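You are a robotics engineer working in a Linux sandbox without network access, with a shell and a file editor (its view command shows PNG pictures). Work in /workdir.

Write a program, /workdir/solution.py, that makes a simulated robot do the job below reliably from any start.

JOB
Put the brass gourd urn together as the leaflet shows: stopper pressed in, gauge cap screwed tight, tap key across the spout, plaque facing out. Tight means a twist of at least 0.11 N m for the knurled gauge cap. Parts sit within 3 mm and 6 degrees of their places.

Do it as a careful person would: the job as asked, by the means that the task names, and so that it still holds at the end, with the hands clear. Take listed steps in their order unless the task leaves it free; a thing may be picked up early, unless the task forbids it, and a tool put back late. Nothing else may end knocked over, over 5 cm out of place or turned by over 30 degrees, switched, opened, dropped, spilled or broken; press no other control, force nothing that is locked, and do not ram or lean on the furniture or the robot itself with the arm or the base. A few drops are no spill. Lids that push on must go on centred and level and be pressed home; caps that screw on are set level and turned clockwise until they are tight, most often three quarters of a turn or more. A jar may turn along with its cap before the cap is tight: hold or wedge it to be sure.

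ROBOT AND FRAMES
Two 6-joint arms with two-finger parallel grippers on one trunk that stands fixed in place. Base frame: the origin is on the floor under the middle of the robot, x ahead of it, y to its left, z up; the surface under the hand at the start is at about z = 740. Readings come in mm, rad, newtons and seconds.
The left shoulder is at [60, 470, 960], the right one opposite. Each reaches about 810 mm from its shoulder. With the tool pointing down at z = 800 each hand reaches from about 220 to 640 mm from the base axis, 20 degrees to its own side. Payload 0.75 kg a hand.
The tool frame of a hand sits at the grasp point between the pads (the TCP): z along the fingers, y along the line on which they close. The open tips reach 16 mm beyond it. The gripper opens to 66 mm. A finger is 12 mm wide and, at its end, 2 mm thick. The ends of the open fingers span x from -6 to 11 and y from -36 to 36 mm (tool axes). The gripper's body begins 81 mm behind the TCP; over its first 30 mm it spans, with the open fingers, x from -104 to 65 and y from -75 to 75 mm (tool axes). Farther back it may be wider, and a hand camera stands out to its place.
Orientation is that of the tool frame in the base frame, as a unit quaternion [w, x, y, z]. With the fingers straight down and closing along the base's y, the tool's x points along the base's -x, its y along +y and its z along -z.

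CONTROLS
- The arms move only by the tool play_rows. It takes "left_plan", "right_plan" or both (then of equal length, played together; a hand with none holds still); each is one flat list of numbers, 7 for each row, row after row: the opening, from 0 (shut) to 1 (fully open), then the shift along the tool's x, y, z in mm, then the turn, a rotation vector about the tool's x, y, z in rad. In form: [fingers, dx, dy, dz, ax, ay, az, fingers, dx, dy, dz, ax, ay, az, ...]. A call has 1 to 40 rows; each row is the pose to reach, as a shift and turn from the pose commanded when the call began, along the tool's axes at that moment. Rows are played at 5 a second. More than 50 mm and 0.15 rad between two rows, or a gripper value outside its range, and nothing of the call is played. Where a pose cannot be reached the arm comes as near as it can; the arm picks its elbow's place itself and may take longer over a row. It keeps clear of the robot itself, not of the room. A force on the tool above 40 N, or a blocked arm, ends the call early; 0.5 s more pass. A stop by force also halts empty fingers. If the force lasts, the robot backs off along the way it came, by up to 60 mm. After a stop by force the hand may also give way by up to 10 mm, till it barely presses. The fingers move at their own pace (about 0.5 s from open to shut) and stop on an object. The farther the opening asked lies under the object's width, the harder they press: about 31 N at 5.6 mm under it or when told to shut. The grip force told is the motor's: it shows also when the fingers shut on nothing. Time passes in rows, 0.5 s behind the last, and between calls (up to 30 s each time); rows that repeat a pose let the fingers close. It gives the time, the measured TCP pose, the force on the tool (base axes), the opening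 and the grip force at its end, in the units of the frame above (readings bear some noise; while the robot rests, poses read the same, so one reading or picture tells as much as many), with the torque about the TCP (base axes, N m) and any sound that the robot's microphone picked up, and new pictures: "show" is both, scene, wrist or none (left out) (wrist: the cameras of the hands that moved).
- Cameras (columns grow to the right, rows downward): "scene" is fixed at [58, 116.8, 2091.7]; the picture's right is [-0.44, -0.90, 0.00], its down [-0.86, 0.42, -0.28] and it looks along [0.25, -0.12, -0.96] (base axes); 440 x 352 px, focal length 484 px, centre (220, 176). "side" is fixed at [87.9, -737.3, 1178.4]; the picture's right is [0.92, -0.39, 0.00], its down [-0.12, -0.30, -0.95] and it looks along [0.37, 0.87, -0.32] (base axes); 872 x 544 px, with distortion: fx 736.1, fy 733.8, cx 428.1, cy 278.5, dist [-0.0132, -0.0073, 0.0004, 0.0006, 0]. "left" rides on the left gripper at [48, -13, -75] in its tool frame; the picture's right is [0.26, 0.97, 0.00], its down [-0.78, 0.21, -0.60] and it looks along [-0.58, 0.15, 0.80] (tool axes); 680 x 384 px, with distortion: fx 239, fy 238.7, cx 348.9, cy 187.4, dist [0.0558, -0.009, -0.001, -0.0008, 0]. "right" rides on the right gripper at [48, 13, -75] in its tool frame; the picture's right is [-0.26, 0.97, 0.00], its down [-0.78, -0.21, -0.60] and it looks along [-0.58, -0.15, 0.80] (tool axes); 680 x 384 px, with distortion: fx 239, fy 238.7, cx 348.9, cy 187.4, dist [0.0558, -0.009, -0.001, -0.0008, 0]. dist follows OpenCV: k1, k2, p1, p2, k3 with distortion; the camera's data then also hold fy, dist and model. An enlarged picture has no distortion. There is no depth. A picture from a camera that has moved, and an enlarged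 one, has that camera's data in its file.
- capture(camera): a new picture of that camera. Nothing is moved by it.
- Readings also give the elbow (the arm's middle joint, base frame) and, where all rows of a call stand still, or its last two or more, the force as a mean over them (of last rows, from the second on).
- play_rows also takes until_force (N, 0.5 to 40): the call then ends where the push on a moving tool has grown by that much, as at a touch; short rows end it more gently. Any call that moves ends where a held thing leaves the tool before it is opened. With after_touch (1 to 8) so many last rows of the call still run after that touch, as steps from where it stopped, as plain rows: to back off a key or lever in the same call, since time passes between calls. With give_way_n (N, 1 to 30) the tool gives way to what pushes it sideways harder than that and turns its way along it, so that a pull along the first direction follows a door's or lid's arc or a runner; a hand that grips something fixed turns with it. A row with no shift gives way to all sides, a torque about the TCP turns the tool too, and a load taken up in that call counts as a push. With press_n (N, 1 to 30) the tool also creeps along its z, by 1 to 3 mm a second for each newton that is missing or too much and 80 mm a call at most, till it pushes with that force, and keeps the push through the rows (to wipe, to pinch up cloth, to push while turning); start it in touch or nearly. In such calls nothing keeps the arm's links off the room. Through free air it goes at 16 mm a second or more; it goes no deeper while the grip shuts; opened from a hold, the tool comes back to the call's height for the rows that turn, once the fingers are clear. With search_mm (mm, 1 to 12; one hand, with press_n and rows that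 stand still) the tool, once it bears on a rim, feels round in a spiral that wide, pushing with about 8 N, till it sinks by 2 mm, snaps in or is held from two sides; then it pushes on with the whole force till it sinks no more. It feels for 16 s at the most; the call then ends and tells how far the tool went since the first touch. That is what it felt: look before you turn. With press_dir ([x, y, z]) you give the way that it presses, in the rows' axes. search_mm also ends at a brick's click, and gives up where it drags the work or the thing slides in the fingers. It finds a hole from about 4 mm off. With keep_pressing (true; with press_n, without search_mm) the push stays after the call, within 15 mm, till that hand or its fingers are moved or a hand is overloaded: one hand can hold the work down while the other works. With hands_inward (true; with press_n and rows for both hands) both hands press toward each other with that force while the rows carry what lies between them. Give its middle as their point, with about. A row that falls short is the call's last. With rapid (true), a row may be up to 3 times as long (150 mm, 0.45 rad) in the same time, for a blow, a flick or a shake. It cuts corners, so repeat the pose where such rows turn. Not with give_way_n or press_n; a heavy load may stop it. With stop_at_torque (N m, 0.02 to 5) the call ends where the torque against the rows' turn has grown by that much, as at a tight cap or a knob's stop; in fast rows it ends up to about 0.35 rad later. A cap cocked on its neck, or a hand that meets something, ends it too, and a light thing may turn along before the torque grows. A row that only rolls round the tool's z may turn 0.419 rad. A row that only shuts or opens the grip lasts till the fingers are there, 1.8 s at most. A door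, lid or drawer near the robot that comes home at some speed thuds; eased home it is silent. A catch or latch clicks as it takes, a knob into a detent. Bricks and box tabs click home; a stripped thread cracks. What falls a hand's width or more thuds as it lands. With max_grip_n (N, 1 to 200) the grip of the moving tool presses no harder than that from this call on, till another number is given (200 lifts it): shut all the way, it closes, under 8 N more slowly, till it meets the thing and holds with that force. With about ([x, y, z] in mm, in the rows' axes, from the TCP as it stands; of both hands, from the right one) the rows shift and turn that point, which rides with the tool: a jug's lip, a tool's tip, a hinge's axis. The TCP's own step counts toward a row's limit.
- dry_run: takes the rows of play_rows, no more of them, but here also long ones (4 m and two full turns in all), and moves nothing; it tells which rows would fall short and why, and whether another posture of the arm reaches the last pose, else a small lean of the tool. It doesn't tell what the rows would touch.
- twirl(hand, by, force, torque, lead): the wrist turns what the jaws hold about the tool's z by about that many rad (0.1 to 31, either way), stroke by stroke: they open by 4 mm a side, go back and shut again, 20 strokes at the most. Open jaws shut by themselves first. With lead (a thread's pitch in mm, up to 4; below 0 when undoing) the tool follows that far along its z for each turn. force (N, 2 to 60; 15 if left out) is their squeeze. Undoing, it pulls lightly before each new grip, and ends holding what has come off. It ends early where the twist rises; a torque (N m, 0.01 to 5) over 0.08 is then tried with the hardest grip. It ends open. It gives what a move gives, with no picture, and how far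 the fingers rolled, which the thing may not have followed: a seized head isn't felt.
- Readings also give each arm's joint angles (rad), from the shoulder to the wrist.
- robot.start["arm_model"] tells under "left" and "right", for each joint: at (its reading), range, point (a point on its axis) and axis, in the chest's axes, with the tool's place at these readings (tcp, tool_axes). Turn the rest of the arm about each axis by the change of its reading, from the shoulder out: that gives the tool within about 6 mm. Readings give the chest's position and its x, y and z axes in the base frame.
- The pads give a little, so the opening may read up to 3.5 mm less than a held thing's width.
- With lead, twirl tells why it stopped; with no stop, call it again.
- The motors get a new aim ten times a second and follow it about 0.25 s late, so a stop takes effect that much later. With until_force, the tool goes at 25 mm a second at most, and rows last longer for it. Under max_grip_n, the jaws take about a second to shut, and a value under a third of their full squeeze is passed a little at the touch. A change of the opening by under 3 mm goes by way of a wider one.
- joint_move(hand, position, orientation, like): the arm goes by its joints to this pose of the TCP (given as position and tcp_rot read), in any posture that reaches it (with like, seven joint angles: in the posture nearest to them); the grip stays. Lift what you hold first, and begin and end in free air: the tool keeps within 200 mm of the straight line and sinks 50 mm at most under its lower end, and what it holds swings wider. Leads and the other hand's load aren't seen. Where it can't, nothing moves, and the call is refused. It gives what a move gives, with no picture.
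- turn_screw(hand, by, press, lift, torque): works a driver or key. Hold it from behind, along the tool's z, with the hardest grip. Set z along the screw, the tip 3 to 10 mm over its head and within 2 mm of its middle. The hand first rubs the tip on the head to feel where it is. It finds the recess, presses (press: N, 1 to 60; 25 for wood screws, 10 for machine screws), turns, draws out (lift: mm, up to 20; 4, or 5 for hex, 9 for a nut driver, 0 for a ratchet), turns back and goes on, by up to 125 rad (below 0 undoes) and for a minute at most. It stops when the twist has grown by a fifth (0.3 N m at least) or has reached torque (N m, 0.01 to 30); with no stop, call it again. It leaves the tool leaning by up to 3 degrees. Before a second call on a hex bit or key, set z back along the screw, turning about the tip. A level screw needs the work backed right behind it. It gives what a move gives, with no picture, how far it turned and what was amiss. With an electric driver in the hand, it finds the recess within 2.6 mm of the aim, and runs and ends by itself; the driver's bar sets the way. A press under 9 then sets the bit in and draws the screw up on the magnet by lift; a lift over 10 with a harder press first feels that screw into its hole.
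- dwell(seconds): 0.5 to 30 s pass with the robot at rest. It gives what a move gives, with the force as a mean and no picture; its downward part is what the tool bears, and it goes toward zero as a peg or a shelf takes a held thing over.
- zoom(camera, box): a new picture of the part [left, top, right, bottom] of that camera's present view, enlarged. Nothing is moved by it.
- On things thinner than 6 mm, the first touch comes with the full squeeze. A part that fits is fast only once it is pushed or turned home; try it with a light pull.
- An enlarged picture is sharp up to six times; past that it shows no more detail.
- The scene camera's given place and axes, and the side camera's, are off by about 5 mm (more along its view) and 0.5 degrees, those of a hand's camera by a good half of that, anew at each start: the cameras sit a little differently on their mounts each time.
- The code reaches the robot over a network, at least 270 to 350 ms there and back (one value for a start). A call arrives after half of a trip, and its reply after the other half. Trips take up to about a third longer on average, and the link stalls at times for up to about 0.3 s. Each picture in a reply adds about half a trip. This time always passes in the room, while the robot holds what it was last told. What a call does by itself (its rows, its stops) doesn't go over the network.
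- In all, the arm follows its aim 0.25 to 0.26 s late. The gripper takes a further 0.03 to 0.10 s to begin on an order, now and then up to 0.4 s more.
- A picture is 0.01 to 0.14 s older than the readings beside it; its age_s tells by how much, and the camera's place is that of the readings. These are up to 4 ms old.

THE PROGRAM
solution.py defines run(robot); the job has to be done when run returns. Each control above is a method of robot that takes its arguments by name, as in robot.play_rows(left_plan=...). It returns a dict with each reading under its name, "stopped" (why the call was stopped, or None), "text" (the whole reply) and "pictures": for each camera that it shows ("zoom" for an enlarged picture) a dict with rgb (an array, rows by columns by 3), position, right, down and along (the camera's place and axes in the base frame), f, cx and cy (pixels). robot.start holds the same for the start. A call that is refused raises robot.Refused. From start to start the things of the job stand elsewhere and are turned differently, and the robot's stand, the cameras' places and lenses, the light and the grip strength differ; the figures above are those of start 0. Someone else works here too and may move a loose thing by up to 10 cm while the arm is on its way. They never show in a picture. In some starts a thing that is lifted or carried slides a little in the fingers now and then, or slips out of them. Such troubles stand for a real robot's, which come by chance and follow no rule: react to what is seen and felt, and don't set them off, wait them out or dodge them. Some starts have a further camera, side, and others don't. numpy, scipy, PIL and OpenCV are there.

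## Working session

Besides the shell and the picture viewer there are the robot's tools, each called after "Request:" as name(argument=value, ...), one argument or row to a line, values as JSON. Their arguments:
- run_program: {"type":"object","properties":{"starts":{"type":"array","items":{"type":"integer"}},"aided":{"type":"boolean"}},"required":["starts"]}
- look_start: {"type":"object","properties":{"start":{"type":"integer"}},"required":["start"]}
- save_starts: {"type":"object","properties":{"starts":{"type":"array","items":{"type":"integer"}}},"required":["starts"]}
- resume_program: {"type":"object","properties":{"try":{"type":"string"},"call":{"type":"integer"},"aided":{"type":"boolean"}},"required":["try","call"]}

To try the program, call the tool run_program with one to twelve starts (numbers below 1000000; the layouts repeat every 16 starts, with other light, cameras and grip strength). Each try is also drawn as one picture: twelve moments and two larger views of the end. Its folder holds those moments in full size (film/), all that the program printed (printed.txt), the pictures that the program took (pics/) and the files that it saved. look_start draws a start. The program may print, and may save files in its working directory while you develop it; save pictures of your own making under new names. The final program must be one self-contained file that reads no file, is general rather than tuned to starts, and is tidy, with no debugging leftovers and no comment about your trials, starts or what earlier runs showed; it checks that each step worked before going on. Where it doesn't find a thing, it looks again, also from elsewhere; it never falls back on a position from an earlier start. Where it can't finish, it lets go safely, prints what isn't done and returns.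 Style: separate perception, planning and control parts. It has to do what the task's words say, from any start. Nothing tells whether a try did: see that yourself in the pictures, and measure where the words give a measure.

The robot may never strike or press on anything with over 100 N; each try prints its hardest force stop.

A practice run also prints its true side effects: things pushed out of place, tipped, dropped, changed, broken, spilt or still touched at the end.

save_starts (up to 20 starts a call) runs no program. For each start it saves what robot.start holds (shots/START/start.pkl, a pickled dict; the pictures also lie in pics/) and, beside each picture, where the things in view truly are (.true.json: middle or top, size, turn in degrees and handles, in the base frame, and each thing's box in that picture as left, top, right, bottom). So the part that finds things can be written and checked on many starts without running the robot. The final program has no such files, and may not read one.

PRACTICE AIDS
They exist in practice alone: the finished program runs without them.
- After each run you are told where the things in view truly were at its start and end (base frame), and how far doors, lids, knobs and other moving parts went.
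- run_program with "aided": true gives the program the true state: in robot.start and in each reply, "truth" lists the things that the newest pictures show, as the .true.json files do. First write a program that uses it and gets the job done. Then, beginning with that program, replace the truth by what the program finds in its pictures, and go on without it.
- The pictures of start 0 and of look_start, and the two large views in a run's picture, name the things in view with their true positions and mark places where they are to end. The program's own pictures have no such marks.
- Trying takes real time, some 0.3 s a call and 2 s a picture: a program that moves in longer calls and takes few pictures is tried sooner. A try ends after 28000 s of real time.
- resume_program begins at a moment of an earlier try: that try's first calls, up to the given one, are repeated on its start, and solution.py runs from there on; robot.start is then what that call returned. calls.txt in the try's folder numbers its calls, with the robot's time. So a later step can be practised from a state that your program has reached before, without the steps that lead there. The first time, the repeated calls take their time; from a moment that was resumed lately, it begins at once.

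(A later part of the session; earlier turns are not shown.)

```bash
cd /workdir && cat src/f_eyes.py
```

```text
# ======================================================================
# Perception III: taking pictures, finding things and keeping track of them
# ======================================================================

TABLE_AREA = (215, 720, -420, 480)
ABSENT_SUPPORT, SEEN_SUPPORT, FOUND_SUPPORT = 0.33, 0.42, 0.52
HOLDERS = {"rack": {"key": shift(0, 0, 4), "tube": shift(100, 0, 4)}, "stand": {"plaque": shift(0, 0, 4)}}
LOOKS = {       # in the order of the search: a point of each thing, and the tint that shows how far round it
    "leaflet": ((0, 0, 0), None, 0), "urn": ((0, 0, 80), "brass", 55), "dome": ((0, 0, 45), "brass", 38),
    "rack": ((50, 0, 21), "dark", 12), "stand": ((0, 0, 14), "dark", 12), "basket": ((0, 0, 30), "plain", 22),
    "disc": ((0, 0, 3), "plain", 22), "stem": ((0, 0, 10), "plain", 21), "stopper": ((0, 0, 15), "brass", 11),
    "cap": ((0, 0, 20), "brass", 10), "key": ((0, 0, 39), "dark", 3), "tube": ((0, 0, 45), None, 0),
    "plaque": ((0, 0, 22), "dark", 2)}


def read_joints(reply, name, kinematics):
    mirror = -1 if name == "left" else 1
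    q = np.delete(reply[name + "_joint angles"], 2) * (mirror, 1, 1, mirror, 1, mirror)
    return kinematics.refine(q, pose(kinematics.tool(q)[:3, :3], reply[name + "_position"]), sigmas(0.15, 0.15, 9, 9))


def levelled(T, height=TABLE_Z):
    return pose(rot_z(heading(T)), (T[0, 3], T[1, 3], height))


def table_grid(step, area=TABLE_AREA):
    x, y = np.meshgrid(np.arange(area[0], area[1], step), np.arange(area[2], area[3], step))
    return np.column_stack([x.ravel(), y.ravel(), np.full(x.size, TABLE_Z)])


def around(point, reach):
    return point[0] - reach, point[0] + reach, point[1] - reach, point[1] + reach


def sweep(view, shape, rest, places, turns, covers):
    """Tries the shape, resting as in `rest`, at all places and turns: the best few base-frame poses."""
    to_camera, rated = inverse(view.camera.pose), []
    distance = np.linalg.norm(apply(to_camera, places), axis=1).mean()
    tolerance = max(2.0 * view.focal / distance, 1.5)
    cells = np.unique((places - places.min(0)) // (0.13 * distance), axis=0, return_inverse=True)[1].ravel()
    for cell in range(cells.max() + 1):
        near = places[cells == cell]
        middle = near.mean(0)
        shifts = ((near - middle) @ to_camera[:3, :3].T).astype(np.float32)
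        for turn in turns:
            outline = Outline(view, shape, to_camera @ pose(rot_z(turn), middle) @ rest, covers, samples=100)
            if outline.count >= 15:
                some = outline.some(70)
                x, y, z = (shifts[:, k, None] + outline.seen[some, k].astype(np.float32) for k in range(3))
                z = view.focal / z
                scores = view.rate(x * z + float(view.centre[0]), y * z + float(view.centre[1]),
                                   outline.normals[some], tolerance)
                rated += [(scores[k], *near[k], turn) for k in np.argsort(-scores)[:12]]
    if not rated:
        return []
    rated = np.array(rated)
    apart = np.column_stack([rated[:, 1:3], 25 * np.cos(rated[:, 4]), 25 * np.sin(rated[:, 4])])
    return [pose(rot_z(rated[k, 4]), rated[k, 1:4]) @ rest for k in distinct_best(rated[:, 0], apart, 14, 5)]


@dataclass
class Guess:
    pose: np.ndarray
    rating: float = 0.0
    match: Match = None

    def differs(self, other, shape):
        """Whether the shape would fill other space in the two poses."""
        return shape.distance(apply(inverse(self.pose) @ other.pose, shape.cloud), 6).max() > 5 or \
            self.pose[:3, 2] @ other.pose[:3, 2] < 0


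class Eyes:
    """Keeps the belief about hands and things up to date from pictures."""

    def __init__(self, robot):
        self.robot, self.belief, start = robot, Belief(), robot.start
        self.table = Frame(self.belief, None, np.eye(4), np.zeros(6))
        self.things = {name: Thing(self.belief, name) for name in SHAPES}
        self.overhead = Frame(self.belief, None, camera_pose(start["pictures"]["scene"]), sigmas(5, 10, 0.5, 0.5))
        self.hands, self.mounts, self.clutter = {}, {}, np.zeros((0, 3))
        self.ground = np.zeros((0, 2))      # places that are known to be on the table
        for name, side in (("left", 1), ("right", -1)):
            kinematics = Kinematics(np.add(start["chest position"], (60, 470 * side, 0)))
            hand = self.hands[name] = Hand(self.belief, name, kinematics, read_joints(start, name, kinematics))
            self.mounts[name] = inverse(hand.pose) @ camera_pose(start["pictures"][name])
            hand.camera = Frame(self.belief, hand, self.mounts[name], sigmas(2.6, 5, 0.3, 0.3))
        for holder, stowed in HOLDERS.items():
            for name, T in stowed.items():
                self.stow(self.things[name], self.things[holder], T)
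        self.lettering = np.array([0.0, 3.0])   # evidence that the plaque's front, and its top, are rightly told

    def known(self):
        return [thing for thing in self.things.values()
                if thing.known and (not isinstance(thing.parent, Thing) or thing.parent.known)]

    def is_loose(self, thing):
        """Whether the thing is neither in the urn nor in a hand."""
        return thing.parent is not self.things["urn"] and not isinstance(thing.parent, Hand)

    def covers(self, camera, without=()):
        """All that may hide something from the camera, in its axes."""
        found = [(thing.shape, thing.pose) for thing in self.known() if thing not in without] + [(PLATFORM, np.eye(4))]
        for hand in self.hands.values():
            if hand.camera is camera:
                found += [(shape, hand.pose @ T) for shape, T in hand.pieces()[:2] if hand not in without]
            else:
                found += [(shape, hand.pose @ T) for shape, T in hand.pieces()] + [(hand.limbs(), np.eye(4))]
        back = inverse(camera.pose)
        return [(shape, back @ T) for shape, T in found]

    # ---------------------------------------------------------------- pictures

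    def from_above(self, area=TABLE_AREA):
        """The scene camera's picture, four times enlarged where it shows the area."""
        whole = self.robot.capture(camera="scene")["pictures"]["scene"]
        view, (height, width) = View(whole, self.overhead), whole["rgb"].shape[:2]
        places = table_grid(20, (area[0] + 25, area[1] + 40, area[2] + 40, area[3] - 40))
        pixels = view.project(apply(inverse(self.overhead.pose), np.vstack([places, places + 150 * UP])))
        big = cv2.resize(whole["rgb"], None, fx=4, fy=4, interpolation=cv2.INTER_CUBIC).astype(np.float32)
        gains = [1.0]
        for column, row in np.unique(pixels[view.inside(pixels)] // (width / 4, height / 4), axis=0):
            box_ = [int(v) for v in np.array([column, row, column + 1, row + 1]) * (width, height, width, height) / 4]
            tile = self.robot.zoom(camera="scene", box=box_)["pictures"]["zoom"]
            scale = 4 * whole["f"] / tile["f"]
            offset = 4 * np.array([whole["cx"], whole["cy"]]) - 0.5 - scale * (np.array([tile["cx"], tile["cy"]]) - 0.5)
            placed = cv2.warpAffine(tile["rgb"], np.column_stack([scale * np.eye(2), offset]), big.shape[1::-1],
                                    borderMode=cv2.BORDER_REPLICATE)
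            part = slice(4 * box_[1], 4 * box_[3]), slice(4 * box_[0], 4 * box_[2])
            unclipped = np.maximum(big[part], placed[part]).max(2) < 250
            gains.append(big[part][unclipped].mean() / placed[part][unclipped].mean())
            big[part] = placed[part] * gains[-1]
        rgb = np.clip(big / max(gains) + 0.5, 0, 255).astype(np.uint8)
        return View({"rgb": rgb, **{key: 4 * whole[key] for key in ("f", "cx", "cy")}}, self.overhead)

    def from_hand(self, hand, points=None, margin=12):
        """A picture of the hand's camera, enlarged on the base-frame points."""
        lens = self.robot.start["pictures"][hand.name]
        size = np.array(lens["rgb"].shape[1::-1], float)
        low, high = np.zeros(2), size
        if points is not None:
            seen = apply(inverse(hand.camera.pose), points)
            depth = np.maximum(seen[:, 2:], 40)
            pixels = np.clip(seen[:, :2] / depth * lens["f"] + (lens["cx"], lens["cy"]), 0, size)
            half = size * np.clip(((np.ptp(pixels, axis=0) / 2 + margin * lens["f"] / depth.mean()) / size).max(),
                                  max(0.11 * lens["f"] / depth.mean(), 0.1), 0.5)
            middle = np.clip((pixels.min(0) + pixels.max(0)) / 2, half, size - half)
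            low, high = middle - half, middle + half
        picture = self.robot.zoom(camera=hand.name, box=[round(v) for v in (*low, *high)])["pictures"]["zoom"]
        read = camera_pose(picture) @ inverse(self.mounts[hand.name])
        hand.read(hand.kinematics.refine(hand.q, read, sigmas(0.1, 0.1, 0.05, 0.05)))
        hand.age()
        return View(picture, hand.camera)

    # ---------------------------------------------------------------- tracking

    def check(self, view, thing, needed=SEEN_SUPPORT, denied=SEEN_SUPPORT):
        """Measures the thing in the view. True: seen; False: not where it should be; None: hidden or unclear."""
        expected, J = self.belief.relation(view.camera, thing)
        match = best_match(view, thing.shape, expected, J @ self.belief.cov @ J.T, self.covers(view.camera, [thing]),
                           thing.mishaps)
        if match is None or match.support < needed:
            return False if match and match.support < denied and match.outline.length > 2.5 * thing.shape.radius else None
        thing.loosen(match.mishap)
        self.belief.observe(view.camera, thing, match.anchor, match.info, match.pull)
        if thing.name == "plaque":
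            self.read_plaque(view, thing, match.pose)
        return True

    def read_plaque(self, view, plaque, T):
        """Tells the plaque's lettered face (its -y) from its plain back, and the heavy upper line of its text
        from the light lower one. Turns its frame round, or over, if need be."""
        middle = plaque.shape.centre
        eye = inverse(T)[:3, 3] - middle
        side, facing = np.sign(eye[1]), abs(unit(eye)[1])
        if view.focal * facing / np.linalg.norm(eye) < 0.8 or facing < 0.3:
            return
        x, z = np.meshgrid(np.arange(-18, 18.1, 0.5), np.arange(-16, 16.1, 0.5))
        seen = apply(T, middle + np.stack([x, np.full(x.shape, 3.5 * side), z], -1))
        pixels = view.project(seen)
        shown = view.inside(pixels) & uncovered(seen.reshape(-1, 3), self.covers(view.camera, [plaque])).reshape(x.shape)
        shown = cv2.erode(shown.astype(np.uint8), np.ones((7, 7), np.uint8)) > 0
        if shown.mean() < 0.35:
            return
        yellow = view.sample(view.lab, pixels) @ np.array([1, -0.5, 1], np.float32)
        strokes = cv2.morphologyEx(yellow, cv2.MORPH_TOPHAT, np.ones((9, 9), np.uint8)) + 0.01
        lettered, both = np.clip(np.log(strokes[shown].mean() / 2.0), -1, 1), shown & shown[::-1] & (z > 0)
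        self.lettering[0] -= side * lettered
        if lettered > 0.3 and both.mean() > 0.25:
            self.lettering[1] += np.clip(2 * np.log(strokes[both].mean() / strokes[both[::-1]].mean()), -1, 1)
        for evidence, R in zip(self.lettering, (rot_z(np.pi), rot_y(np.pi))):
            if evidence < 0:
                plaque.reframe(pose(R, middle) @ shift(*-middle))
        self.lettering = np.abs(self.lettering)

    def look(self, hand, wanted=(), points=None):
        """Takes a picture with the hand and measures all that shows in it; tells how the wanted things fared."""
        view = self.from_hand(hand, points)
        if points is None and hand.held is None:
            self.check_fingers(view, hand)
        return self.measure(view, wanted)

    def measure(self, view, wanted=(), without=None):
        """Measures thing after thing, the largest first. The first also tells where the camera is; if most others
        are then not found, it may have been moved itself, and another order is tried."""
        things = [thing for thing in sorted(self.known(), key=lambda thing: -thing.shape.radius)
                  if thing in wanted or thing.name != "leaflet" and thing is not without and self.shows_well(view, thing)]
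        state = [self, self.belief, *self.belief.frames]
        undo, outcome = remember(state), self.measure_each(view, things, wanted)
        later = [thing for thing in things[1:] if thing.parent is not things[0]]
        votes = [outcome[thing] for thing in later]
        if votes.count(False) > votes.count(True) and outcome[things[0]]:
            redo = remember(state)
            undo()
            second = self.measure_each(view, later + [thing for thing in things if thing not in later], wanted)
            if [second[thing] for thing in later].count(True) > votes.count(True) + (second[things[0]] is not True):
                outcome = second
            else:
                redo()
        for thing, shows in outcome.items():
            thing.denials = 0 if shows else thing.denials + (shows is False)
        return [outcome.get(thing) for thing in wanted]

    def measure_each(self, view, things, wanted):
        return {thing: self.check(view, thing) if thing in wanted else self.check(view, thing, 0.55, ABSENT_SUPPORT)
                for thing in things}

    def astray(self):
        """The things on the table that seem to have left their places."""
        return [thing for thing in self.known() if thing.denials > 1 and self.is_loose(thing)]

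    def shows_well(self, view, thing):
        T = self.belief.relation(view.camera, thing)[0]
        return Outline(view, thing.shape, T, self.covers(view.camera, [thing]), samples=100).extent > 250

    def check_fingers(self, view, hand):
        """Measures where the hand's camera sits, by the fingers in its picture."""
        expected, J = self.belief.relation(view.camera, hand)
        match = best_match(view, Jaws(hand.opening), expected, J @ self.belief.cov @ J.T, [])
        if match is None or match.support < 0.6:
            return False
        damping = np.linalg.inv(np.eye(6) + match.info @ np.diag(sigmas(0.4, 0.4, 0.4, 0.4) ** 2))
        self.belief.observe(view.camera, hand, match.anchor, damping @ match.info, damping @ match.pull)
        return True

    # ---------------------------------------------------------------- handling

    def gripped(self, thing, hand, grip):
        """Notes that the fingers have centred the thing between them and that it now rides with the hand."""
        thing.hand_to(hand)
        thing.local[1, 3] -= apply(thing.local, (0, 0, grip.height))[1]
        thing.loosen(thing.doubt(np.array([0.8, 0.5, 0.8, 1.2 * DEG, 2 * DEG, 1.2 * DEG]), hand.pose @ shift(*PAD)))
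        hand.held, hand.grip, hand.load = thing, grip, PARTS[thing.name].mass
        hand.read(hand.q)
        hand.strain(1.0)
        self.dangling(hand)

    @staticmethod
    def dangling(hand):
        """Notes that the held thing may slide down or swivel between the pads."""
        thing, pads = hand.held, hand.pose @ shift(*PAD)
        slide = thing.doubt(sigmas(0.2, 4, 0.2, 0), shift(*pads[:3, 3]))
        swivel = thing.doubt(np.array([1.5, 0.7, 1.5, 2.5 * DEG, 8 * DEG, 2.5 * DEG]), pads)
        thing.doubts, thing.mishaps = 0, [(slide, -1.0), (2.5 * slide + swivel, -2.5)]

    def released(self, hand, in_urn):
        """Notes that the held thing now stands in its seat or on the table. One that is laid down may roll off."""
        thing = hand.held
        if in_urn:
            self.seat(thing, thing.pose)
        elif upright(thing.pose):
            self.stand(thing, levelled(thing.pose), 2, 0 if thing.shape.round else 4)
        else:
            self.mislaid(thing)
        self.emptied(hand)

    def lost(self, hand):
        """Notes that the held thing has left the hand: for its seat or its holder if it was over it,
        else for the table."""
        thing = hand.held
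        below = [(parent, T) for parent, T in self.homes(thing) if np.linalg.norm((T - thing.pose)[:2, 3]) < 15]
        if below:
            self.housed(thing, *below[0])
        else:
            self.mislaid(thing)
        self.emptied(hand)

    def homes(self, thing):
        """The places off the table where the thing may stand, each with what it belongs to."""
        places = [("urn", PARTS[thing.name].seat)] if thing.name in PARTS else []
        places += [(holder, stowed[thing.name]) for holder, stowed in HOLDERS.items() if thing.name in stowed]
        return [(self.things[name], self.things[name].pose @ T) for name, T in places]

    def housed(self, thing, parent, T):
        """Supposes that the thing has dropped into one of its homes."""
        if parent is self.things["urn"]:
            self.seat(thing, T, sure=False)
        else:
            self.stow(thing, parent, T)
        thing.known, thing.doubts, thing.denials = True, 1, 0
        if thing.name == "plaque":
            self.lettering[0] = 0

    def mislaid(self, thing):
        thing.put(self.table, thing.pose, sigmas(10, 10, 10, 10))
        thing.known = False
        if thing.name == "plaque":
            self.lettering[:] = 0

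    def seat(self, thing, T, sure=True):
        """Notes that the part has come from the pose T to rest in its seat, or about there."""
        urn, part, turn = self.things["urn"], PARTS[thing.name], 0 if thing.shape.round else 2
        seat = (urn.pose @ part.seat)[:3, 3]
        T = levelled(T, seat[2] + np.clip(T[2, 3] - seat[2], 0, part.proud))
        T[:2, 3] = seat[:2] + np.clip((T[:2, 3] - seat[:2]) / 2, -1, 1)
        thing.put(urn, T, sigmas(0.8, 0.8 + part.proud / 3, 1, turn))
        amiss = sigmas(2.5, 4, 4, 4 * turn) if sure else sigmas(3, part.mouths[-1].height / 2, 5, 8 * turn)
        thing.mishaps = [(thing.doubt(amiss), -4.0)]

    @staticmethod
    def emptied(hand):
        hand.held, hand.load = None, 0.0
        hand.read(hand.q)
        hand.strain()

    def stand(self, thing, T, place, turn, fallen=False):
        """Notes that the thing rests on the table at T, good to so many mm and degrees.
        One that has fallen there may be propped up, and may roll."""
        level = shift(*apply(T, thing.shape.centre) if fallen else T[:3, 3])
        thing.put(self.table, T, sigmas(place, 0.3 + 1.2 * fallen, 0.1 + 3 * fallen, turn), about=level)
        thing.known, thing.doubts, thing.denials = True, 0, 0
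        thing.mishaps = [(thing.doubt(sigmas(4, 2 * fallen, 6 * fallen, 3 * (turn > 0)), about=level),
                          -7.0 if thing.name == "urn" else -4.0)]

    def wrung(self, hand, turn):
        """Allows for a stroke that has lowered the cap and dragged the urn by about so many degrees."""
        urn, cap = self.things["urn"], self.things["cap"]
        urn.loosen(urn.doubt(sigmas(0.5 * turn, 0, 0, turn)))
        cap.loosen(cap.doubt(sigmas(0.1, 0.3, 0.2, 0)))
        hand.strain(0.7)

    # ---------------------------------------------------------------- searching

    def free_places(self, view, name, area, height):
        """Places in view that are not taken and show the thing's tint at that height."""
        _, tint, radius = LOOKS[name]
        places = table_grid(3.0, area)
        seen = apply(inverse(view.camera.pose), places + height * UP)
        pixels = view.project(seen)
        keep = view.inside(pixels) & (seen[:, 2] > 60)
        if tint and keep.any():
            width = int(1.6 * radius * view.focal / np.median(seen[keep, 2])) + 1
            share = cv2.blur(view.tints[tint].astype(np.float32), (width, width))
            share = cv2.dilate(share, np.ones((int(12 * view.focal / np.median(seen[keep, 2])) + 1,) * 2))
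            keep[keep] = share[tuple(pixels[keep].astype(int).T[::-1])] > (0.75 if radius > 20 else 0.4)
        keep[keep] = uncovered(seen[keep], self.covers(view.camera, [self.things[name]]))
        for thing in (thing for thing in self.known() if thing.name != name):
            local = apply(inverse(thing.pose), places[keep] + 10 * UP)
            behind = (local[:, 0] > 0) & (np.abs(local[:, 1]) < 210) & (thing.name == "leaflet")
            keep[keep] = (thing.shape.distance(local, 7) > 4) & ~behind
        return places[keep]

    def match_at(self, view, shape, frame, T, sigma):
        """Matches the shape as if it were at T in the base frame, good to `sigma` and fixed to `frame`."""
        expected, about = inverse(view.camera.pose) @ T, adjoint(inverse(T) @ shift(*apply(T, shape.centre)))
        J = adjoint(inverse(T)) @ (frame.jacobian() - view.camera.jacobian())
        covers = self.covers(view.camera, [thing for thing in self.known() if thing.shape is shape])
        return best_match(view, shape, expected, J @ self.belief.cov @ J.T + about @ np.diag(sigma ** 2) @ about.T, covers)

    def guesses(self, view, name, area, tilts=(0,)):
        """Where on the table the view may show the thing, resting at one of the tilts; the likeliest first."""
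        thing, found = self.things[name], []
        carried = [solid.moved(other.local) for other in self.things.values() if other.parent is thing and other.known
                   for solid in other.shape.solids]
        shape = Shape(thing.shape.solids + carried, step=8) if carried else thing.shape
        for tilt in tilts:
            rest = shape.resting(tilt) if tilt else np.eye(4)
            point, endless = apply(rest, LOOKS[name][0]), shape.round and tilt % 180 == 0
            turns = [0.0] if endless else np.arange(0, 2 * np.pi, min(5 / shape.radius, 0.15))
            if name == "leaflet":
                area, turns = (560, 820, -200, 300), np.arange(-25, 26, 1.5) * DEG
            places, covers = self.free_places(view, name, area, point[2]), self.covers(view.camera, [thing])
            sigma = sigmas(3, *(1.5, 4) if tilt else (0.3, 0.1), 0 if endless else 3)
            for T in sweep(view, shape, shift(*-point[:2], 0) @ rest, places, turns, covers) if len(places) else ():
                match = self.match_at(view, shape, self.table, T, sigma)
                if match:
                    shown = match.outline.count / Outline(view, shape, match.pose).count
                    found.append(Guess(T, match.support * min(shown + 0.2, 1), match))
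        return sorted(found, key=lambda guess: -guess.rating)

    def find(self, view, name, area=TABLE_AREA):
        """Searches the table for the upright thing, and takes it into the belief if it shows."""
        thing = self.things[name]
        for guess in self.guesses(view, name, area)[:1]:
            if guess.rating > FOUND_SUPPORT:
                self.stand(thing, guess.pose, 40, 0 if thing.shape.round else 20)
                self.belief.observe(view.camera, thing, guess.match.anchor, guess.match.info, guess.match.pull)
        return thing.known

    def weigh(self, view, thing, guesses):
        """Lets the view bear on rival guesses at the thing's pose, and sorts them. Tells whether it shows the best."""
        held = isinstance(thing.parent, Hand)
        for guess in guesses:
            sigma = sigmas(3, 3, 5, 3) if held else sigmas(3, 1.5, 2.5 if upright(guess.pose) else 5, 4)
            match = guess.match = self.match_at(view, thing.shape, thing.parent, guess.pose, sigma)
            guess.rating += (match.support - 0.45) * min(match.outline.length / 5, 60) if match else 0
            if match and match.support > SEEN_SUPPORT:
                T = view.camera.pose @ match.pose
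                sunk = TABLE_Z - apply(T, thing.shape.cloud)[:, 2].min()
                guess.pose = T if held else raised(T, sunk)
        guesses.sort(key=lambda guess: -guess.rating)
        return guesses[0].match is not None

    def find_again(self, view, name):
        """Searches first round the place where the thing was last seen, then all over."""
        last = self.things[name].pose[:3, 3]
        return bool(last.any()) and self.find(view, name, around(last, 135)) or self.find(view, name)

    @staticmethod
    def stow(thing, holder, T):
        """Notes that the thing stands loosely in a holder."""
        turn = {"key": 4, "plaque": 2}.get(thing.name, 0)
        thing.put(holder, T, sigmas(0.8, 0.4, 1.2, turn))
        thing.known, thing.mishaps = True, [(thing.doubt(sigmas(1.5, 2, 2, 2 * turn)), -4.0)]
        if thing.name == "plaque":      # its slot is open at the ends
            thing.mishaps.append((thing.doubt(np.array([12, 0.3, 1, 0.5 * DEG, 3 * DEG, DEG])), -6.0))

    def note_clutter(self, view):
        """Takes colourful patches that belong to nothing known for low obstacles."""
        mask, back = view.tints["colourful"].astype(np.uint8), inverse(view.camera.pose)
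        for thing in self.known():
            hull = cv2.convexHull(view.project(apply(back, thing.cloud())).astype(np.int32))
            cv2.polylines(cv2.fillConvexPoly(mask, hull, 0), [hull], True, 0, 15)
        mask = cv2.morphologyEx(mask, cv2.MORPH_OPEN, np.ones((5, 5), np.uint8))
        places = table_grid(5.0) + 12 * UP
        pixels = view.project(apply(back, places))
        keep = view.inside(pixels)
        self.clutter = places[keep][mask[tuple(pixels[keep].astype(int).T[::-1])] > 0]
        points = np.vstack([thing.cloud() for thing in self.known()])
        self.ground = np.vstack([self.ground, points[points[:, 2] < TABLE_Z + 8, :2][::5]])
```

```bash
cd /workdir && cat src/g_planning.py
```

```text
# ======================================================================
# Planning: holds, strokes and routes that the arms reach and that touch nothing
# ======================================================================

TILTS = np.array([28, 32, 23, 38, 16, 45, 8, 49, 53, 0, 58, 63]) * DEG
ALL_TILTS = np.append(TILTS, np.array([70, 80, 90, 100, 110, 120, 128, 135, 142, 152, 165, 180]) * DEG)
WORKABLE, EASY = 0.35, 0.6      # qualities of a hold


def rest_pose(hand):
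    """Out of the way and of the scene camera's sight, with the hand's camera facing the work."""
    return tool_pose((285, 430 * hand.side, 1030), -62 * DEG * hand.side, 34 * DEG)


def ease(hand, q):
    """From 1 down to 0 as the joints near their limits, the straight wrist or the stretched elbow."""
    if q is None:
        return 0.0
    return min(np.min((q - LOW_LIMIT) / (0.3, 0.3, 0.75, 0.3, 0.3, 0.3)),
               np.min((HIGH_LIMIT - q + hand.errors[:6]) / (0.25, 0.1, 0.25, 0.25, 0.25, 0.25)), 1)


def merit_of(tilt):
    """At a slight tilt the hand's camera sees a held part best."""
    return 1 - min(abs(tilt - 28 * DEG), 50 * DEG) * 0.5


@lru_cache(maxsize=None)
def ways_in(leans, grip):
    """The poses, relative to its seat, in which a part is as good as in the seat itself."""
    return np.array([spin(bearing - grip.bearings[0]) @ pose(rot_x(lean_)) for lean_ in leans for bearing in grip.bearings])


@lru_cache(maxsize=None)
def grasps_of(grip, tilt):
    return np.array([tool_pose((0, 0, grip.height), bearing, tilt) for bearing in grip.bearings])


def deeper(part):
    return replace(part, grips=tuple(replace(grip, height=grip.height - part.depth) for grip in part.grips))


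def loose(part):
    """The part as one that is only to be moved about on the table."""
    return replace(part, grips=deeper(part).grips + part.low_grips, mouths=(Mouth(25),), leans=(0.0,), exact=False)


def off_table(T):
    """The tool's pose, raised a little if its fingertips would be in the table."""
    tips = T[2, 3] + 16 * T[2, 2] + min(-1.6 * T[2, 0], 8.5 * T[2, 0]) - 10 * abs(T[2, 1])
    return raised(T, min(TABLE_Z + 1.5 - tips, 9)) if tips < TABLE_Z + 1.5 else T


class Body:
    """A gripper, and what it holds, as points in the tool's axes; each point needs some room round it."""

    def __init__(self, hand, opening, held=None):
        pieces = hand.pieces(opening) + [(FINGERTIPS[side], shift(0, side * opening / 2, 0)) for side in (1, -1)]
        if held:
            pieces.append((held.shape, held.local))
        self.points = np.vstack([apply(T, shape.cloud) for shape, T in pieces])
        self.padding = 0.025 * np.linalg.norm(self.points - PAD, axis=1)
        self.dip = 4.5 * (self.points[:, 2] > 4)        # the fingertips may come close to the table


@lru_cache(maxsize=None)
def bare_hand(hand, opening):
    return Body(hand, opening)


@lru_cache(maxsize=None)
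def fits_round(hand, name, grip, tilt):
    """Whether the gripper, so tilted, meets the part with its pads alone."""
    points = apply(tool_pose((0, 0, grip.height), grip.bearings[0], tilt), bare_hand(hand, grip.width + 3).points)
    return tilt <= TILTS.max() or SHAPES[name].distance(points, 2).min() > 0


class Room:
    """What a hand has to keep clear of, with the things at the given poses."""

    def __init__(self, eyes, hand, poses, without=()):
        self.bodies = [(SHAPES[name], T, 0) for name, T in poses.items() if name not in without]
        for other in eyes.hands.values():
            if other is not hand:
                T = rest_pose(other)
                self.bodies += [(shape, T @ place, 15) for shape, place in other.pieces()]
        self.centres = np.array([apply(T, shape.centre) for shape, T, _ in self.bodies])
        self.radii = np.array([shape.radius + extra for shape, _, extra in self.bodies])
        self.clutter = cKDTree(eyes.clutter[:, :2]) if len(eyes.clutter) else None

    def clearance(self, body, T, cap):
        """How far the body, with the tool at T, stays from everything; `cap` at the most."""
        points = apply(T, body.points)
        low, high, reach = points.min(0), points.max(0), cap + 6
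        gaps = np.minimum(points[:, 2] + body.dip - TABLE_Z, np.maximum(points[:, 0] - PLATFORM_X, points[:, 2] - PLATFORM_Z))
        apart = np.linalg.norm(self.centres - np.clip(self.centres, low, high), axis=1) - self.radii
        for number in np.flatnonzero(apart < reach):
            shape, place, extra = self.bodies[number]
            gaps = np.minimum(gaps, shape.distance(apply(inverse(place), points), reach + extra) - extra)
        above = points[:, 2] - TABLE_Z - 20
        near = above < reach
        if self.clutter and near.any():
            beside = self.clutter.query(points[near, :2], distance_upper_bound=reach + 5)[0] - 5
            gaps[near] = np.minimum(gaps[near], np.maximum(beside, above[near]))
        return min((gaps - body.padding).min(), cap)


@dataclass(frozen=True)
class Hold:
    quality: float
    hand: Hand = None
    grip: Grip = None
    grasp: np.ndarray = None    # the tool in the part's axes
    turn: float = 0.0           # for a stroke: how far the hand swings round the part's axis


class Planner:
    def __init__(self, eyes):
        self.eyes = eyes
        self.whim, self.chance = 0.0, np.random.default_rng(0)      # after setbacks, choices are varied

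    def poses(self):
        return {thing.name: thing.pose for thing in self.eyes.known()}

    # ---------------------------------------------------------------- holds

    @staticmethod
    def reach(hand, T, rise):
        """How easily the arm goes straight up and down between T and `rise` above it."""
        low = hand.kinematics.solve(T)
        high = None if low is None else hand.kinematics.solve(raised(T, rise))
        if high is None or np.abs(high - low).max() > 0.012 * rise + 0.3:
            return 0.0
        halfway = hand.kinematics.solve(raised(T, rise / 2))
        return max(min(ease(hand, low), ease(hand, high) + 0.15, ease(hand, halfway)), 0.0)

    @staticmethod
    def leeway(room, body, T, rise):
        """How freely the gripper goes straight up and down there, from 1 down to 0."""
        least = 1.0
        for height in (0, 8, 20, 35, 55, 80, 110):
            if height < rise and least > 0:
                least = min(least, room.clearance(body, raised(T, height), 5) / 5)
        return least

    def best_of(self, hand, room, body, tools, rise, floor, exact=True):
        """The quality and number of the best of the tool poses, if it beats `floor`. The first wins a tie.
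        Work that need not be `exact` suffers less from an awkward posture."""
        reach = (1 - (tools[:, 2, 1] / 0.36) ** 2).clip(0) * (tools[:, 2, 2] < -0.4)     # jaws level, from above
        for number in np.flatnonzero(reach):
            reach[number] = min(reach[number], self.reach(hand, off_table(tools[number]), rise))
        reach = reach ** (1 if exact else 0.5) - 1e-6 * np.arange(len(tools))
        reach *= 1 - self.whim * self.chance.random(len(tools))
        best = floor, None
        for number in np.argsort(-reach):
            if reach[number] <= best[0]:
                break
            leeway = self.leeway(room, body, off_table(tools[number]), rise)
            worth = min(reach[number], 0.1 * reach[number] + 0.9 * leeway)
            best = max(best, (worth, number), key=lambda entry: entry[0])
        return best

    def transfer(self, part, source, target, poses, floor=0.1):
        """The best hold for taking the part from `source` to `target` among things at the `poses`, if above `floor`."""
        best, rise = Hold(floor), part.mouths[0].height + 12
        tilts = TILTS if upright(source) or upright(target) else ALL_TILTS
        for hand in self.eyes.hands.values():
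            room = Room(self.eyes, hand, poses, [part.name])
            for grip, tilt in itertools.product(part.grips, tilts):
                merit = merit_of(tilt) - self.whim * self.chance.random()
                if merit <= best.quality or not fits_round(hand, part.name, grip, tilt):
                    continue
                body, floor, grasps = bare_hand(hand, grip.opening), best.quality / merit, grasps_of(grip, tilt)
                ends = [(target @ ways_in(part.leans, grip) @ grasps[0], rise, part.exact), (source @ grasps, 40, False)]
                found = {}
                for end in (0, 1) if upright(source) else (1, 0):       # the one that is less likely to work first
                    tools, height, exact = ends[end]
                    found[end] = self.best_of(hand, room, body, tools, height, floor, exact)
                    if found[end][1] is None:
                        break
                else:
                    (put, _), (take, way) = found[0], found[1]
                    best = Hold(merit * min(put, take), hand, grip, inverse(source) @ off_table(source @ grasps[way]))
        return best if best.hand else Hold(0.0)

    def hold_to_fit(self, part):
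        """The hold for taking the part straight to its seat; a deep one, unless that is much more awkward."""
        poses = self.poses()
        task = poses[part.name], poses["urn"] @ part.seat, poses
        usual = self.transfer(part, *task)
        deep = self.transfer(deeper(part), *task, floor=max(0.75 * usual.quality, 0.1))
        return replace(deep, quality=usual.quality) if deep.hand else usual

    def way_in(self, hand, part, grip, target):
        """The pose, relative to `target`, in which the held part is best put there."""
        ways, held = ways_in(part.leans, grip), inverse(self.eyes.things[part.name].local)
        room, tools = Room(self.eyes, hand, self.poses(), [part.name]), target @ ways @ held
        best = self.best_of(hand, room, bare_hand(hand, grip.opening), tools, part.mouths[0].height + 12, 0.03)[1]
        return None if best is None else ways[best]

    def stroke(self, poses):
        """The hold with which a hand turns the cap farthest clockwise, by a third of a turn at the most."""
        best, grip, step = Hold(0.0), PARTS["cap"].grips[0], -10 * DEG
        bearings = np.arange(36) * step - heading(poses["cap"])
        for hand in self.eyes.hands.values():
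            room, body = Room(self.eyes, hand, poses, ["cap"]), bare_hand(hand, grip.opening)
            for tilt in TILTS[[0, 3, 4, 5]]:
                grasps = [tool_pose((0, 0, grip.height), bearing, tilt) for bearing in bearings]
                worth = np.array([self.reach(hand, poses["cap"] @ G, 25) for G in grasps])
                for k in np.flatnonzero(worth > WORKABLE):
                    worth[k] = min(worth[k], self.leeway(room, body, poses["cap"] @ grasps[k], 25))
                for first, count in itertools.product(range(36), range(1, 13)):
                    least = np.roll(worth, -first)[:count + 1].min()
                    if least > WORKABLE and count * (1 + 0.3 * least) / 10 > best.quality:
                        best = Hold(count * (1 + 0.3 * least) / 10, hand, grip, grasps[first], count * step)
        return best

    # ---------------------------------------------------------------- free places

    def stations(self, name, tilt):
        """Poses on the table, at that tilt, with room all round and away from its edges; the roomiest first."""
        shape, places, edges = SHAPES[name], table_grid(20, (260, 600, -260, 280)), ConvexHull(self.eyes.ground).equations
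        others = [apply(T, SHAPES[other].cloud) for other, T in self.poses().items() if other != name]
        others = cKDTree(np.vstack(others + [self.eyes.clutter])[:, :2])
        rest, found = shape.resting(tilt) if tilt else np.eye(4), []
        turns = [0.0] if shape.round and tilt % 180 == 0 else np.arange(8) * np.pi / 4
        for turn in turns:
            outline = apply(spin(turn) @ rest, shape.cloud)[:, :2]
            points = places[:, None, :2] + outline[ConvexHull(outline).vertices]
            inward = -(points @ edges[:, :2].T + edges[:, 2]).max(2)
            room = np.minimum(others.query(points)[0], inward + 25).min(1) - 10
            found += [(room[k], pose(rot_z(turn), places[k]) @ rest)
                      for k in distinct_best(np.maximum(room, 0) ** 0.25, places, 55, 12 if len(turns) == 1 else 6)]
        return [T for _, T in sorted(found, key=lambda entry: -entry[0])]

    def handiness(self, part, T, tilts, exact=False):
        """How well the part can be taken or left at T: one quality for each grip, hand and tilt."""
        table, rise = [], part.mouths[0].height + 12
        rooms = {hand: Room(self.eyes, hand, self.poses(), [part.name]) for hand in self.eyes.hands.values()}
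        for grip, (hand, room), tilt in itertools.product(part.grips, rooms.items(), tilts):
            tools = T @ ways_in(part.leans, grip) @ grasps_of(grip, tilt)[0]
            worth, way = self.best_of(hand, room, bare_hand(hand, grip.opening), tools, rise, 0.15, exact)
            table.append(merit_of(tilt) * worth * (way is not None and fits_round(hand, part.name, grip, tilt)))
        return np.array(table)

    def detour(self, part):
        """For a part that cannot go straight to its seat: the quality of a way by the table, a hold for now,
        and the pose to set it down in. A part that has to be turned over takes several such steps."""
        poses, moved = self.poses(), loose(part)
        source = poses[part.name]
        rests, tilts = (part.rests[:1], TILTS) if upright(source) else (part.rests[:3], ALL_TILTS)
        stations = [T for rest in rests for T in self.stations(part.name, rest)]
        if not stations:
            return 0.0, Hold(0.0), None
        tables = np.array([self.handiness(moved, T, tilts) for T in stations])
        seat = self.handiness(part, poses["urn"] @ part.seat, tilts, exact=True)
        links = np.array([np.minimum(table, tables).max(1) for table in tables])
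        onward = np.minimum(tables[:, :len(seat)], seat).max(1)
        for _ in range(3):
            onward = np.maximum(onward, 0.8 * np.minimum(links, onward).max(1))
        first = np.minimum(tables, self.handiness(moved, source, tilts)).max(1)
        worth = np.minimum(first, onward) * (1 - self.whim * self.chance.random(len(first)))
        best = np.argmax(worth + 0.1 * onward * (worth > 0) - 0.02 * np.arange(len(worth)) / len(worth))
        hold = self.transfer(moved, source, stations[best], poses)
        return min(onward[best], hold.quality), hold, stations[best]

    # ---------------------------------------------------------------- routes

    def vantages(self, point, distance):
        """Hands and their poses for looking at the point from side after side."""
        sides = ((0, 30), (35, 45), (-35, 15), (35, 15), (-35, 45), (70, 20), (-70, 20), (0, 0))
        for (turn, tilt), hand in itertools.product(sides, self.eyes.hands.values()):
            toward = point - hand.kinematics.shoulder
            T = self.vantage(hand, point, np.arctan2(toward[1], toward[0]) + turn * DEG, tilt * DEG, distance)
            if T is not None:
                yield hand, T

    def vantage(self, hand, point, bearing, tilt, distance):
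        """A free pose from which the hand's camera sees the point clear of the fingers, or None."""
        room, body = Room(self.eyes, hand, self.poses()), Body(hand, hand.opening, hand.held)
        for extra in (0, 40, 80, 120):
            T = tool_pose((0, 0, 0), bearing, tilt)
            camera = T @ hand.camera.local
            T = shift(*point - apply(camera, (distance + extra) * unit((-0.08, -0.33, 1)))) @ T
            back = inverse(T @ hand.camera.local)
            if (ease(hand, hand.kinematics.solve(T)) > 0.3 and room.clearance(body, T, 30) >= 30
                    and uncovered(apply(back, point[None] - (25, 0, 0)), [(PLATFORM, back)]).all()):
                return T
        return None

    def is_clear(self, hand):
        """Whether the hand, with what it holds, is well away from everything."""
        room = Room(self.eyes, hand, self.poses(), [hand.held.name] if hand.held else ())
        return room.clearance(Body(hand, hand.opening, hand.held), hand.pose, 10) >= 10

    def route(self, hand, goal):
        """Joint stations from where the hand is to the pose `goal`, or None."""
        room = Room(self.eyes, hand, self.poses(), [hand.held.name] if hand.held else ())
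        body, ends = Body(hand, hand.opening, hand.held), (hand.pose, goal)
        floors = [min(room.clearance(body, T, 20), 20) - 1.5 for T in ends]
        last = hand.joints_for(goal, slack=0.12)
        if last is None:
            return None

        def clear(q, to, margin):
            moved = np.linalg.norm(apply(hand.pose_at(to), body.points[::40]) - apply(hand.pose_at(q), body.points[::40]),
                                   axis=1).max()
            for part in np.linspace(0, 1, int(moved / 14) + 2)[1:]:
                T = hand.pose_at(q + part * (to - q))
                needed = min(margin, *(floor + 0.12 * np.linalg.norm((T - end)[:3, 3]) for floor, end in zip(floors, ends)))
                if room.clearance(body, T, margin) < needed:
                    return False
            return True

        def ladder(T, q, margin):
            """Ways up and back from one end of the route."""
            back = unit(np.append((hand.kinematics.shoulder - T[:3, 3])[:2], 0))
            ways = [[q]]
            for lift, away in ((30, 0), (30, 0), (40, 0), (40, 0), (40, 20), (40, 20), (40, 20), (40, 20)):
                for draw in (away, 40):
                    above = shift(*(lift * UP + draw * back)) @ T
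                    step = hand.joints_for(above, slack=0.05)
                    if step is not None and np.abs(step - ways[-1][-1]).max() < 1 and clear(ways[-1][-1], step, margin):
                        T = above
                        ways.append(ways[-1] + [step])
                        break
                else:
                    break
            return ways

        resting = hand.kinematics.solve(rest_pose(hand))
        high = hand.kinematics.solve(raised(rest_pose(hand), 130))
        for margin in (20, 9):
            if clear(hand.q, last, margin):
                return [last]
            ups, downs = ladder(hand.pose, hand.q, margin), ladder(goal, last, margin)
            pairs = sorted(itertools.product(ups, downs), key=lambda pair: len(pair[0]) + len(pair[1]))
            for up, down in pairs[1:]:
                if clear(up[-1], down[-1], margin):
                    return up[1:] + down[::-1]
            for via in (resting, high):
                up, down = ([way for way in ways if clear(way[-1], via, margin)][:1] for ways in (ups, downs))
                if up and down:
                    return up[0][1:] + [via] + down[0][::-1]
        return None


class Towing(Planner):
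    """Plans how to shift and turn the urn where the hands do not reach all that is to be done.
    Pulled by a fitting, the urn follows like a trailer whose axle lies behind its middle."""

    TRAIL, MOST_SHIFT = 52.0, 65.0
    CAP_DRAG = -11 * DEG        # the urn turns along as the cap comes tight
    TURNS = np.array([0, 15, -15, 30, -30, 45, -45, 60, -60, 75, -75, 90, -90]) * DEG

    def __init__(self, eyes):
        super().__init__(eyes)
        self.urn, self.home, self.hardest = eyes.things["urn"], None, None

    def poses_with(self, urn):
        """The poses of all things if the urn, with what is in it, stood so."""
        return {thing.name: urn @ thing.local if thing.parent is self.urn else urn if thing is self.urn else thing.pose
                for thing in self.eyes.known()}

    def workability(self, urn, parts, floor):
        """How well the hardest of the parts can be fitted if the urn stands so; 0 if not above `floor`."""
        least = 1.0
        for part in sorted(parts, key=lambda part: part is not self.hardest):
            earlier = parts[:parts.index(part)]
            T = urn @ spin(self.CAP_DRAG * (PARTS["cap"] in earlier))
            poses = {**self.poses_with(T), **{other.name: T @ other.seat for other in earlier}}
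            source, seat = poses[part.name], T @ part.seat
            put = self.transfer(part, seat, seat, poses, floor).quality
            direct = put and self.transfer(part, source, seat, poses, floor).quality
            if put and direct < min(EASY, least):
                direct = max(direct, 0.8 * min(put, self.transfer(loose(part), source, source, poses, floor).quality))
            least = min(least, direct)
            if part.name == "cap" and least > floor:
                least = min(least, self.stroke({**poses, "cap": seat}).quality)
            if least <= floor:
                self.hardest = part
                return 0.0
        return least

    def moved(self, urn, crank, before, turn, after):
        """The urn's pose once the crank has drawn it outward, swung it round and drawn it again."""
        axle = spin(crank.bearing) @ shift(-self.TRAIL, 0, 0)
        return urn @ axle @ shift(before, 0, 0) @ spin(turn) @ shift(after, 0, 0) @ inverse(axle)

    def path(self, urn, crank, *legs):
        stations, done = [urn], np.zeros(3)
        for leg, step in zip(np.diag(legs), (20, 7.5 * DEG, 20)):
            count = round(abs(leg.sum()) / step)
            stations += [self.moved(urn, crank, *done + leg * k / count) for k in range(1, count + 1)]
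            done += leg
        return stations

    def crank_holds(self, urn, crank):
        """The holds that can be taken on the crank without touching a part in the urn, the best first."""
        poses, grip, holds = self.poses_with(urn), crank.grip, []
        for hand in self.eyes.hands.values():
            room, fitted = Room(self.eyes, hand, poses), Room(self.eyes, hand, poses, ["urn"])
            for tilt, bearing in itertools.product(np.array([28, 42, 15, 56]) * DEG, grip.bearings):
                grasp = spin(crank.bearing) @ tool_pose((crank.radius, 0, grip.height), bearing, tilt)
                worth = self.reach(hand, urn @ grasp, 60)
                if worth > WORKABLE and fitted.clearance(bare_hand(hand, grip.width), urn @ grasp, 3) >= 2:
                    worth = min(worth, self.leeway(room, bare_hand(hand, grip.opening), urn @ grasp, 60))
                    if worth > WORKABLE:
                        holds.append(Hold(worth - 0.1 * self.chance.random(), hand, grip, grasp))
        return sorted(holds, key=lambda hold: -hold.quality)

    def hold_for(self, path, holds):
        """The first of the holds with which the urn can be taken along the path, touching nothing; or None."""
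        holds = [hold for hold in holds if self.reach(hold.hand, path[-1] @ hold.grasp, 60) > 0.3
                 and all(ease(hold.hand, hold.hand.kinematics.solve(T @ hold.grasp)) > 0.3 for T in path)]
        if not holds:
            return None
        around_ = {thing.name: thing.pose for thing in self.eyes.known() if self.urn not in (thing, thing.parent)}
        points = np.vstack([self.eyes.clutter] + [apply(T, SHAPES[name].cloud) for name, T in around_.items()])
        points = points[np.linalg.norm((points - path[0][:3, 3])[:, :2], axis=1) < 260]
        needed = np.minimum(self.urn.shape.distance(apply(inverse(path[0]), points), 14), 14) - 1
        if any(np.any(self.urn.shape.distance(apply(inverse(T), points), 14) < needed) for T in path[::-1]):
            return None
        for hold in holds[:6]:
            room, body = Room(self.eyes, hold.hand, around_), bare_hand(hold.hand, hold.grip.opening)
            if all(room.clearance(body, T @ hold.grasp, 10) >= 10 for T in path[1:]):
                return hold
        return None

    def plan(self, parts):
        """The hold and the urn's path for the first of the tows that make the parts easy to fit at the least effort.
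        None if they can be fitted as it stands, or if no tow helps."""
        start = levelled(self.urn.pose)
        self.home = start[:3, 3] if self.home is None else self.home
        best, chosen = self.workability(start, parts, 0.1), None
        queue, visited, tickets = [], set(), itertools.count()

        def cell(T):
            return tuple(np.round(np.append((T - start)[:2, 3] / 35, wrap(heading(T) - heading(start)) / (15 * DEG))))

        def branch(urn, effort, first):
            visited.add(cell(urn))
            for crank in CRANKS:
                holds = self.crank_holds(urn, crank)
                for legs in itertools.product((0, 40, -40), self.TURNS, (0, 40, -40)) if holds else ():
                    end = self.moved(urn, crank, *legs)
                    away = np.linalg.norm(end[:3, 3] - self.home)
                    if cell(end) not in visited and away < max(self.MOST_SHIFT, np.linalg.norm(start[:3, 3] - self.home)):
                        more = effort + 120 + np.abs(legs) @ (0.7, 100, 0.7)
                        heapq.heappush(queue, (more + away, next(tickets), more, cell(end), urn, crank, legs, holds, first))

        if best < WORKABLE:
            branch(start, 0, None)
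        while queue and best < EASY - 0.003 * len(visited):      # the longer the search, the less it asks
            effort, place, urn, crank, legs, holds, first = heapq.heappop(queue)[2:]
            path = None if place in visited else self.path(urn, crank, *legs)
            hold = path and self.hold_for(path, holds)
            if hold:
                worth = self.workability(path[-1], parts, max(best + 0.06, 0.2))
                if worth:
                    best, chosen = worth, first or (hold, path)
                branch(path[-1], effort, first or (hold, path))
        return chosen
```

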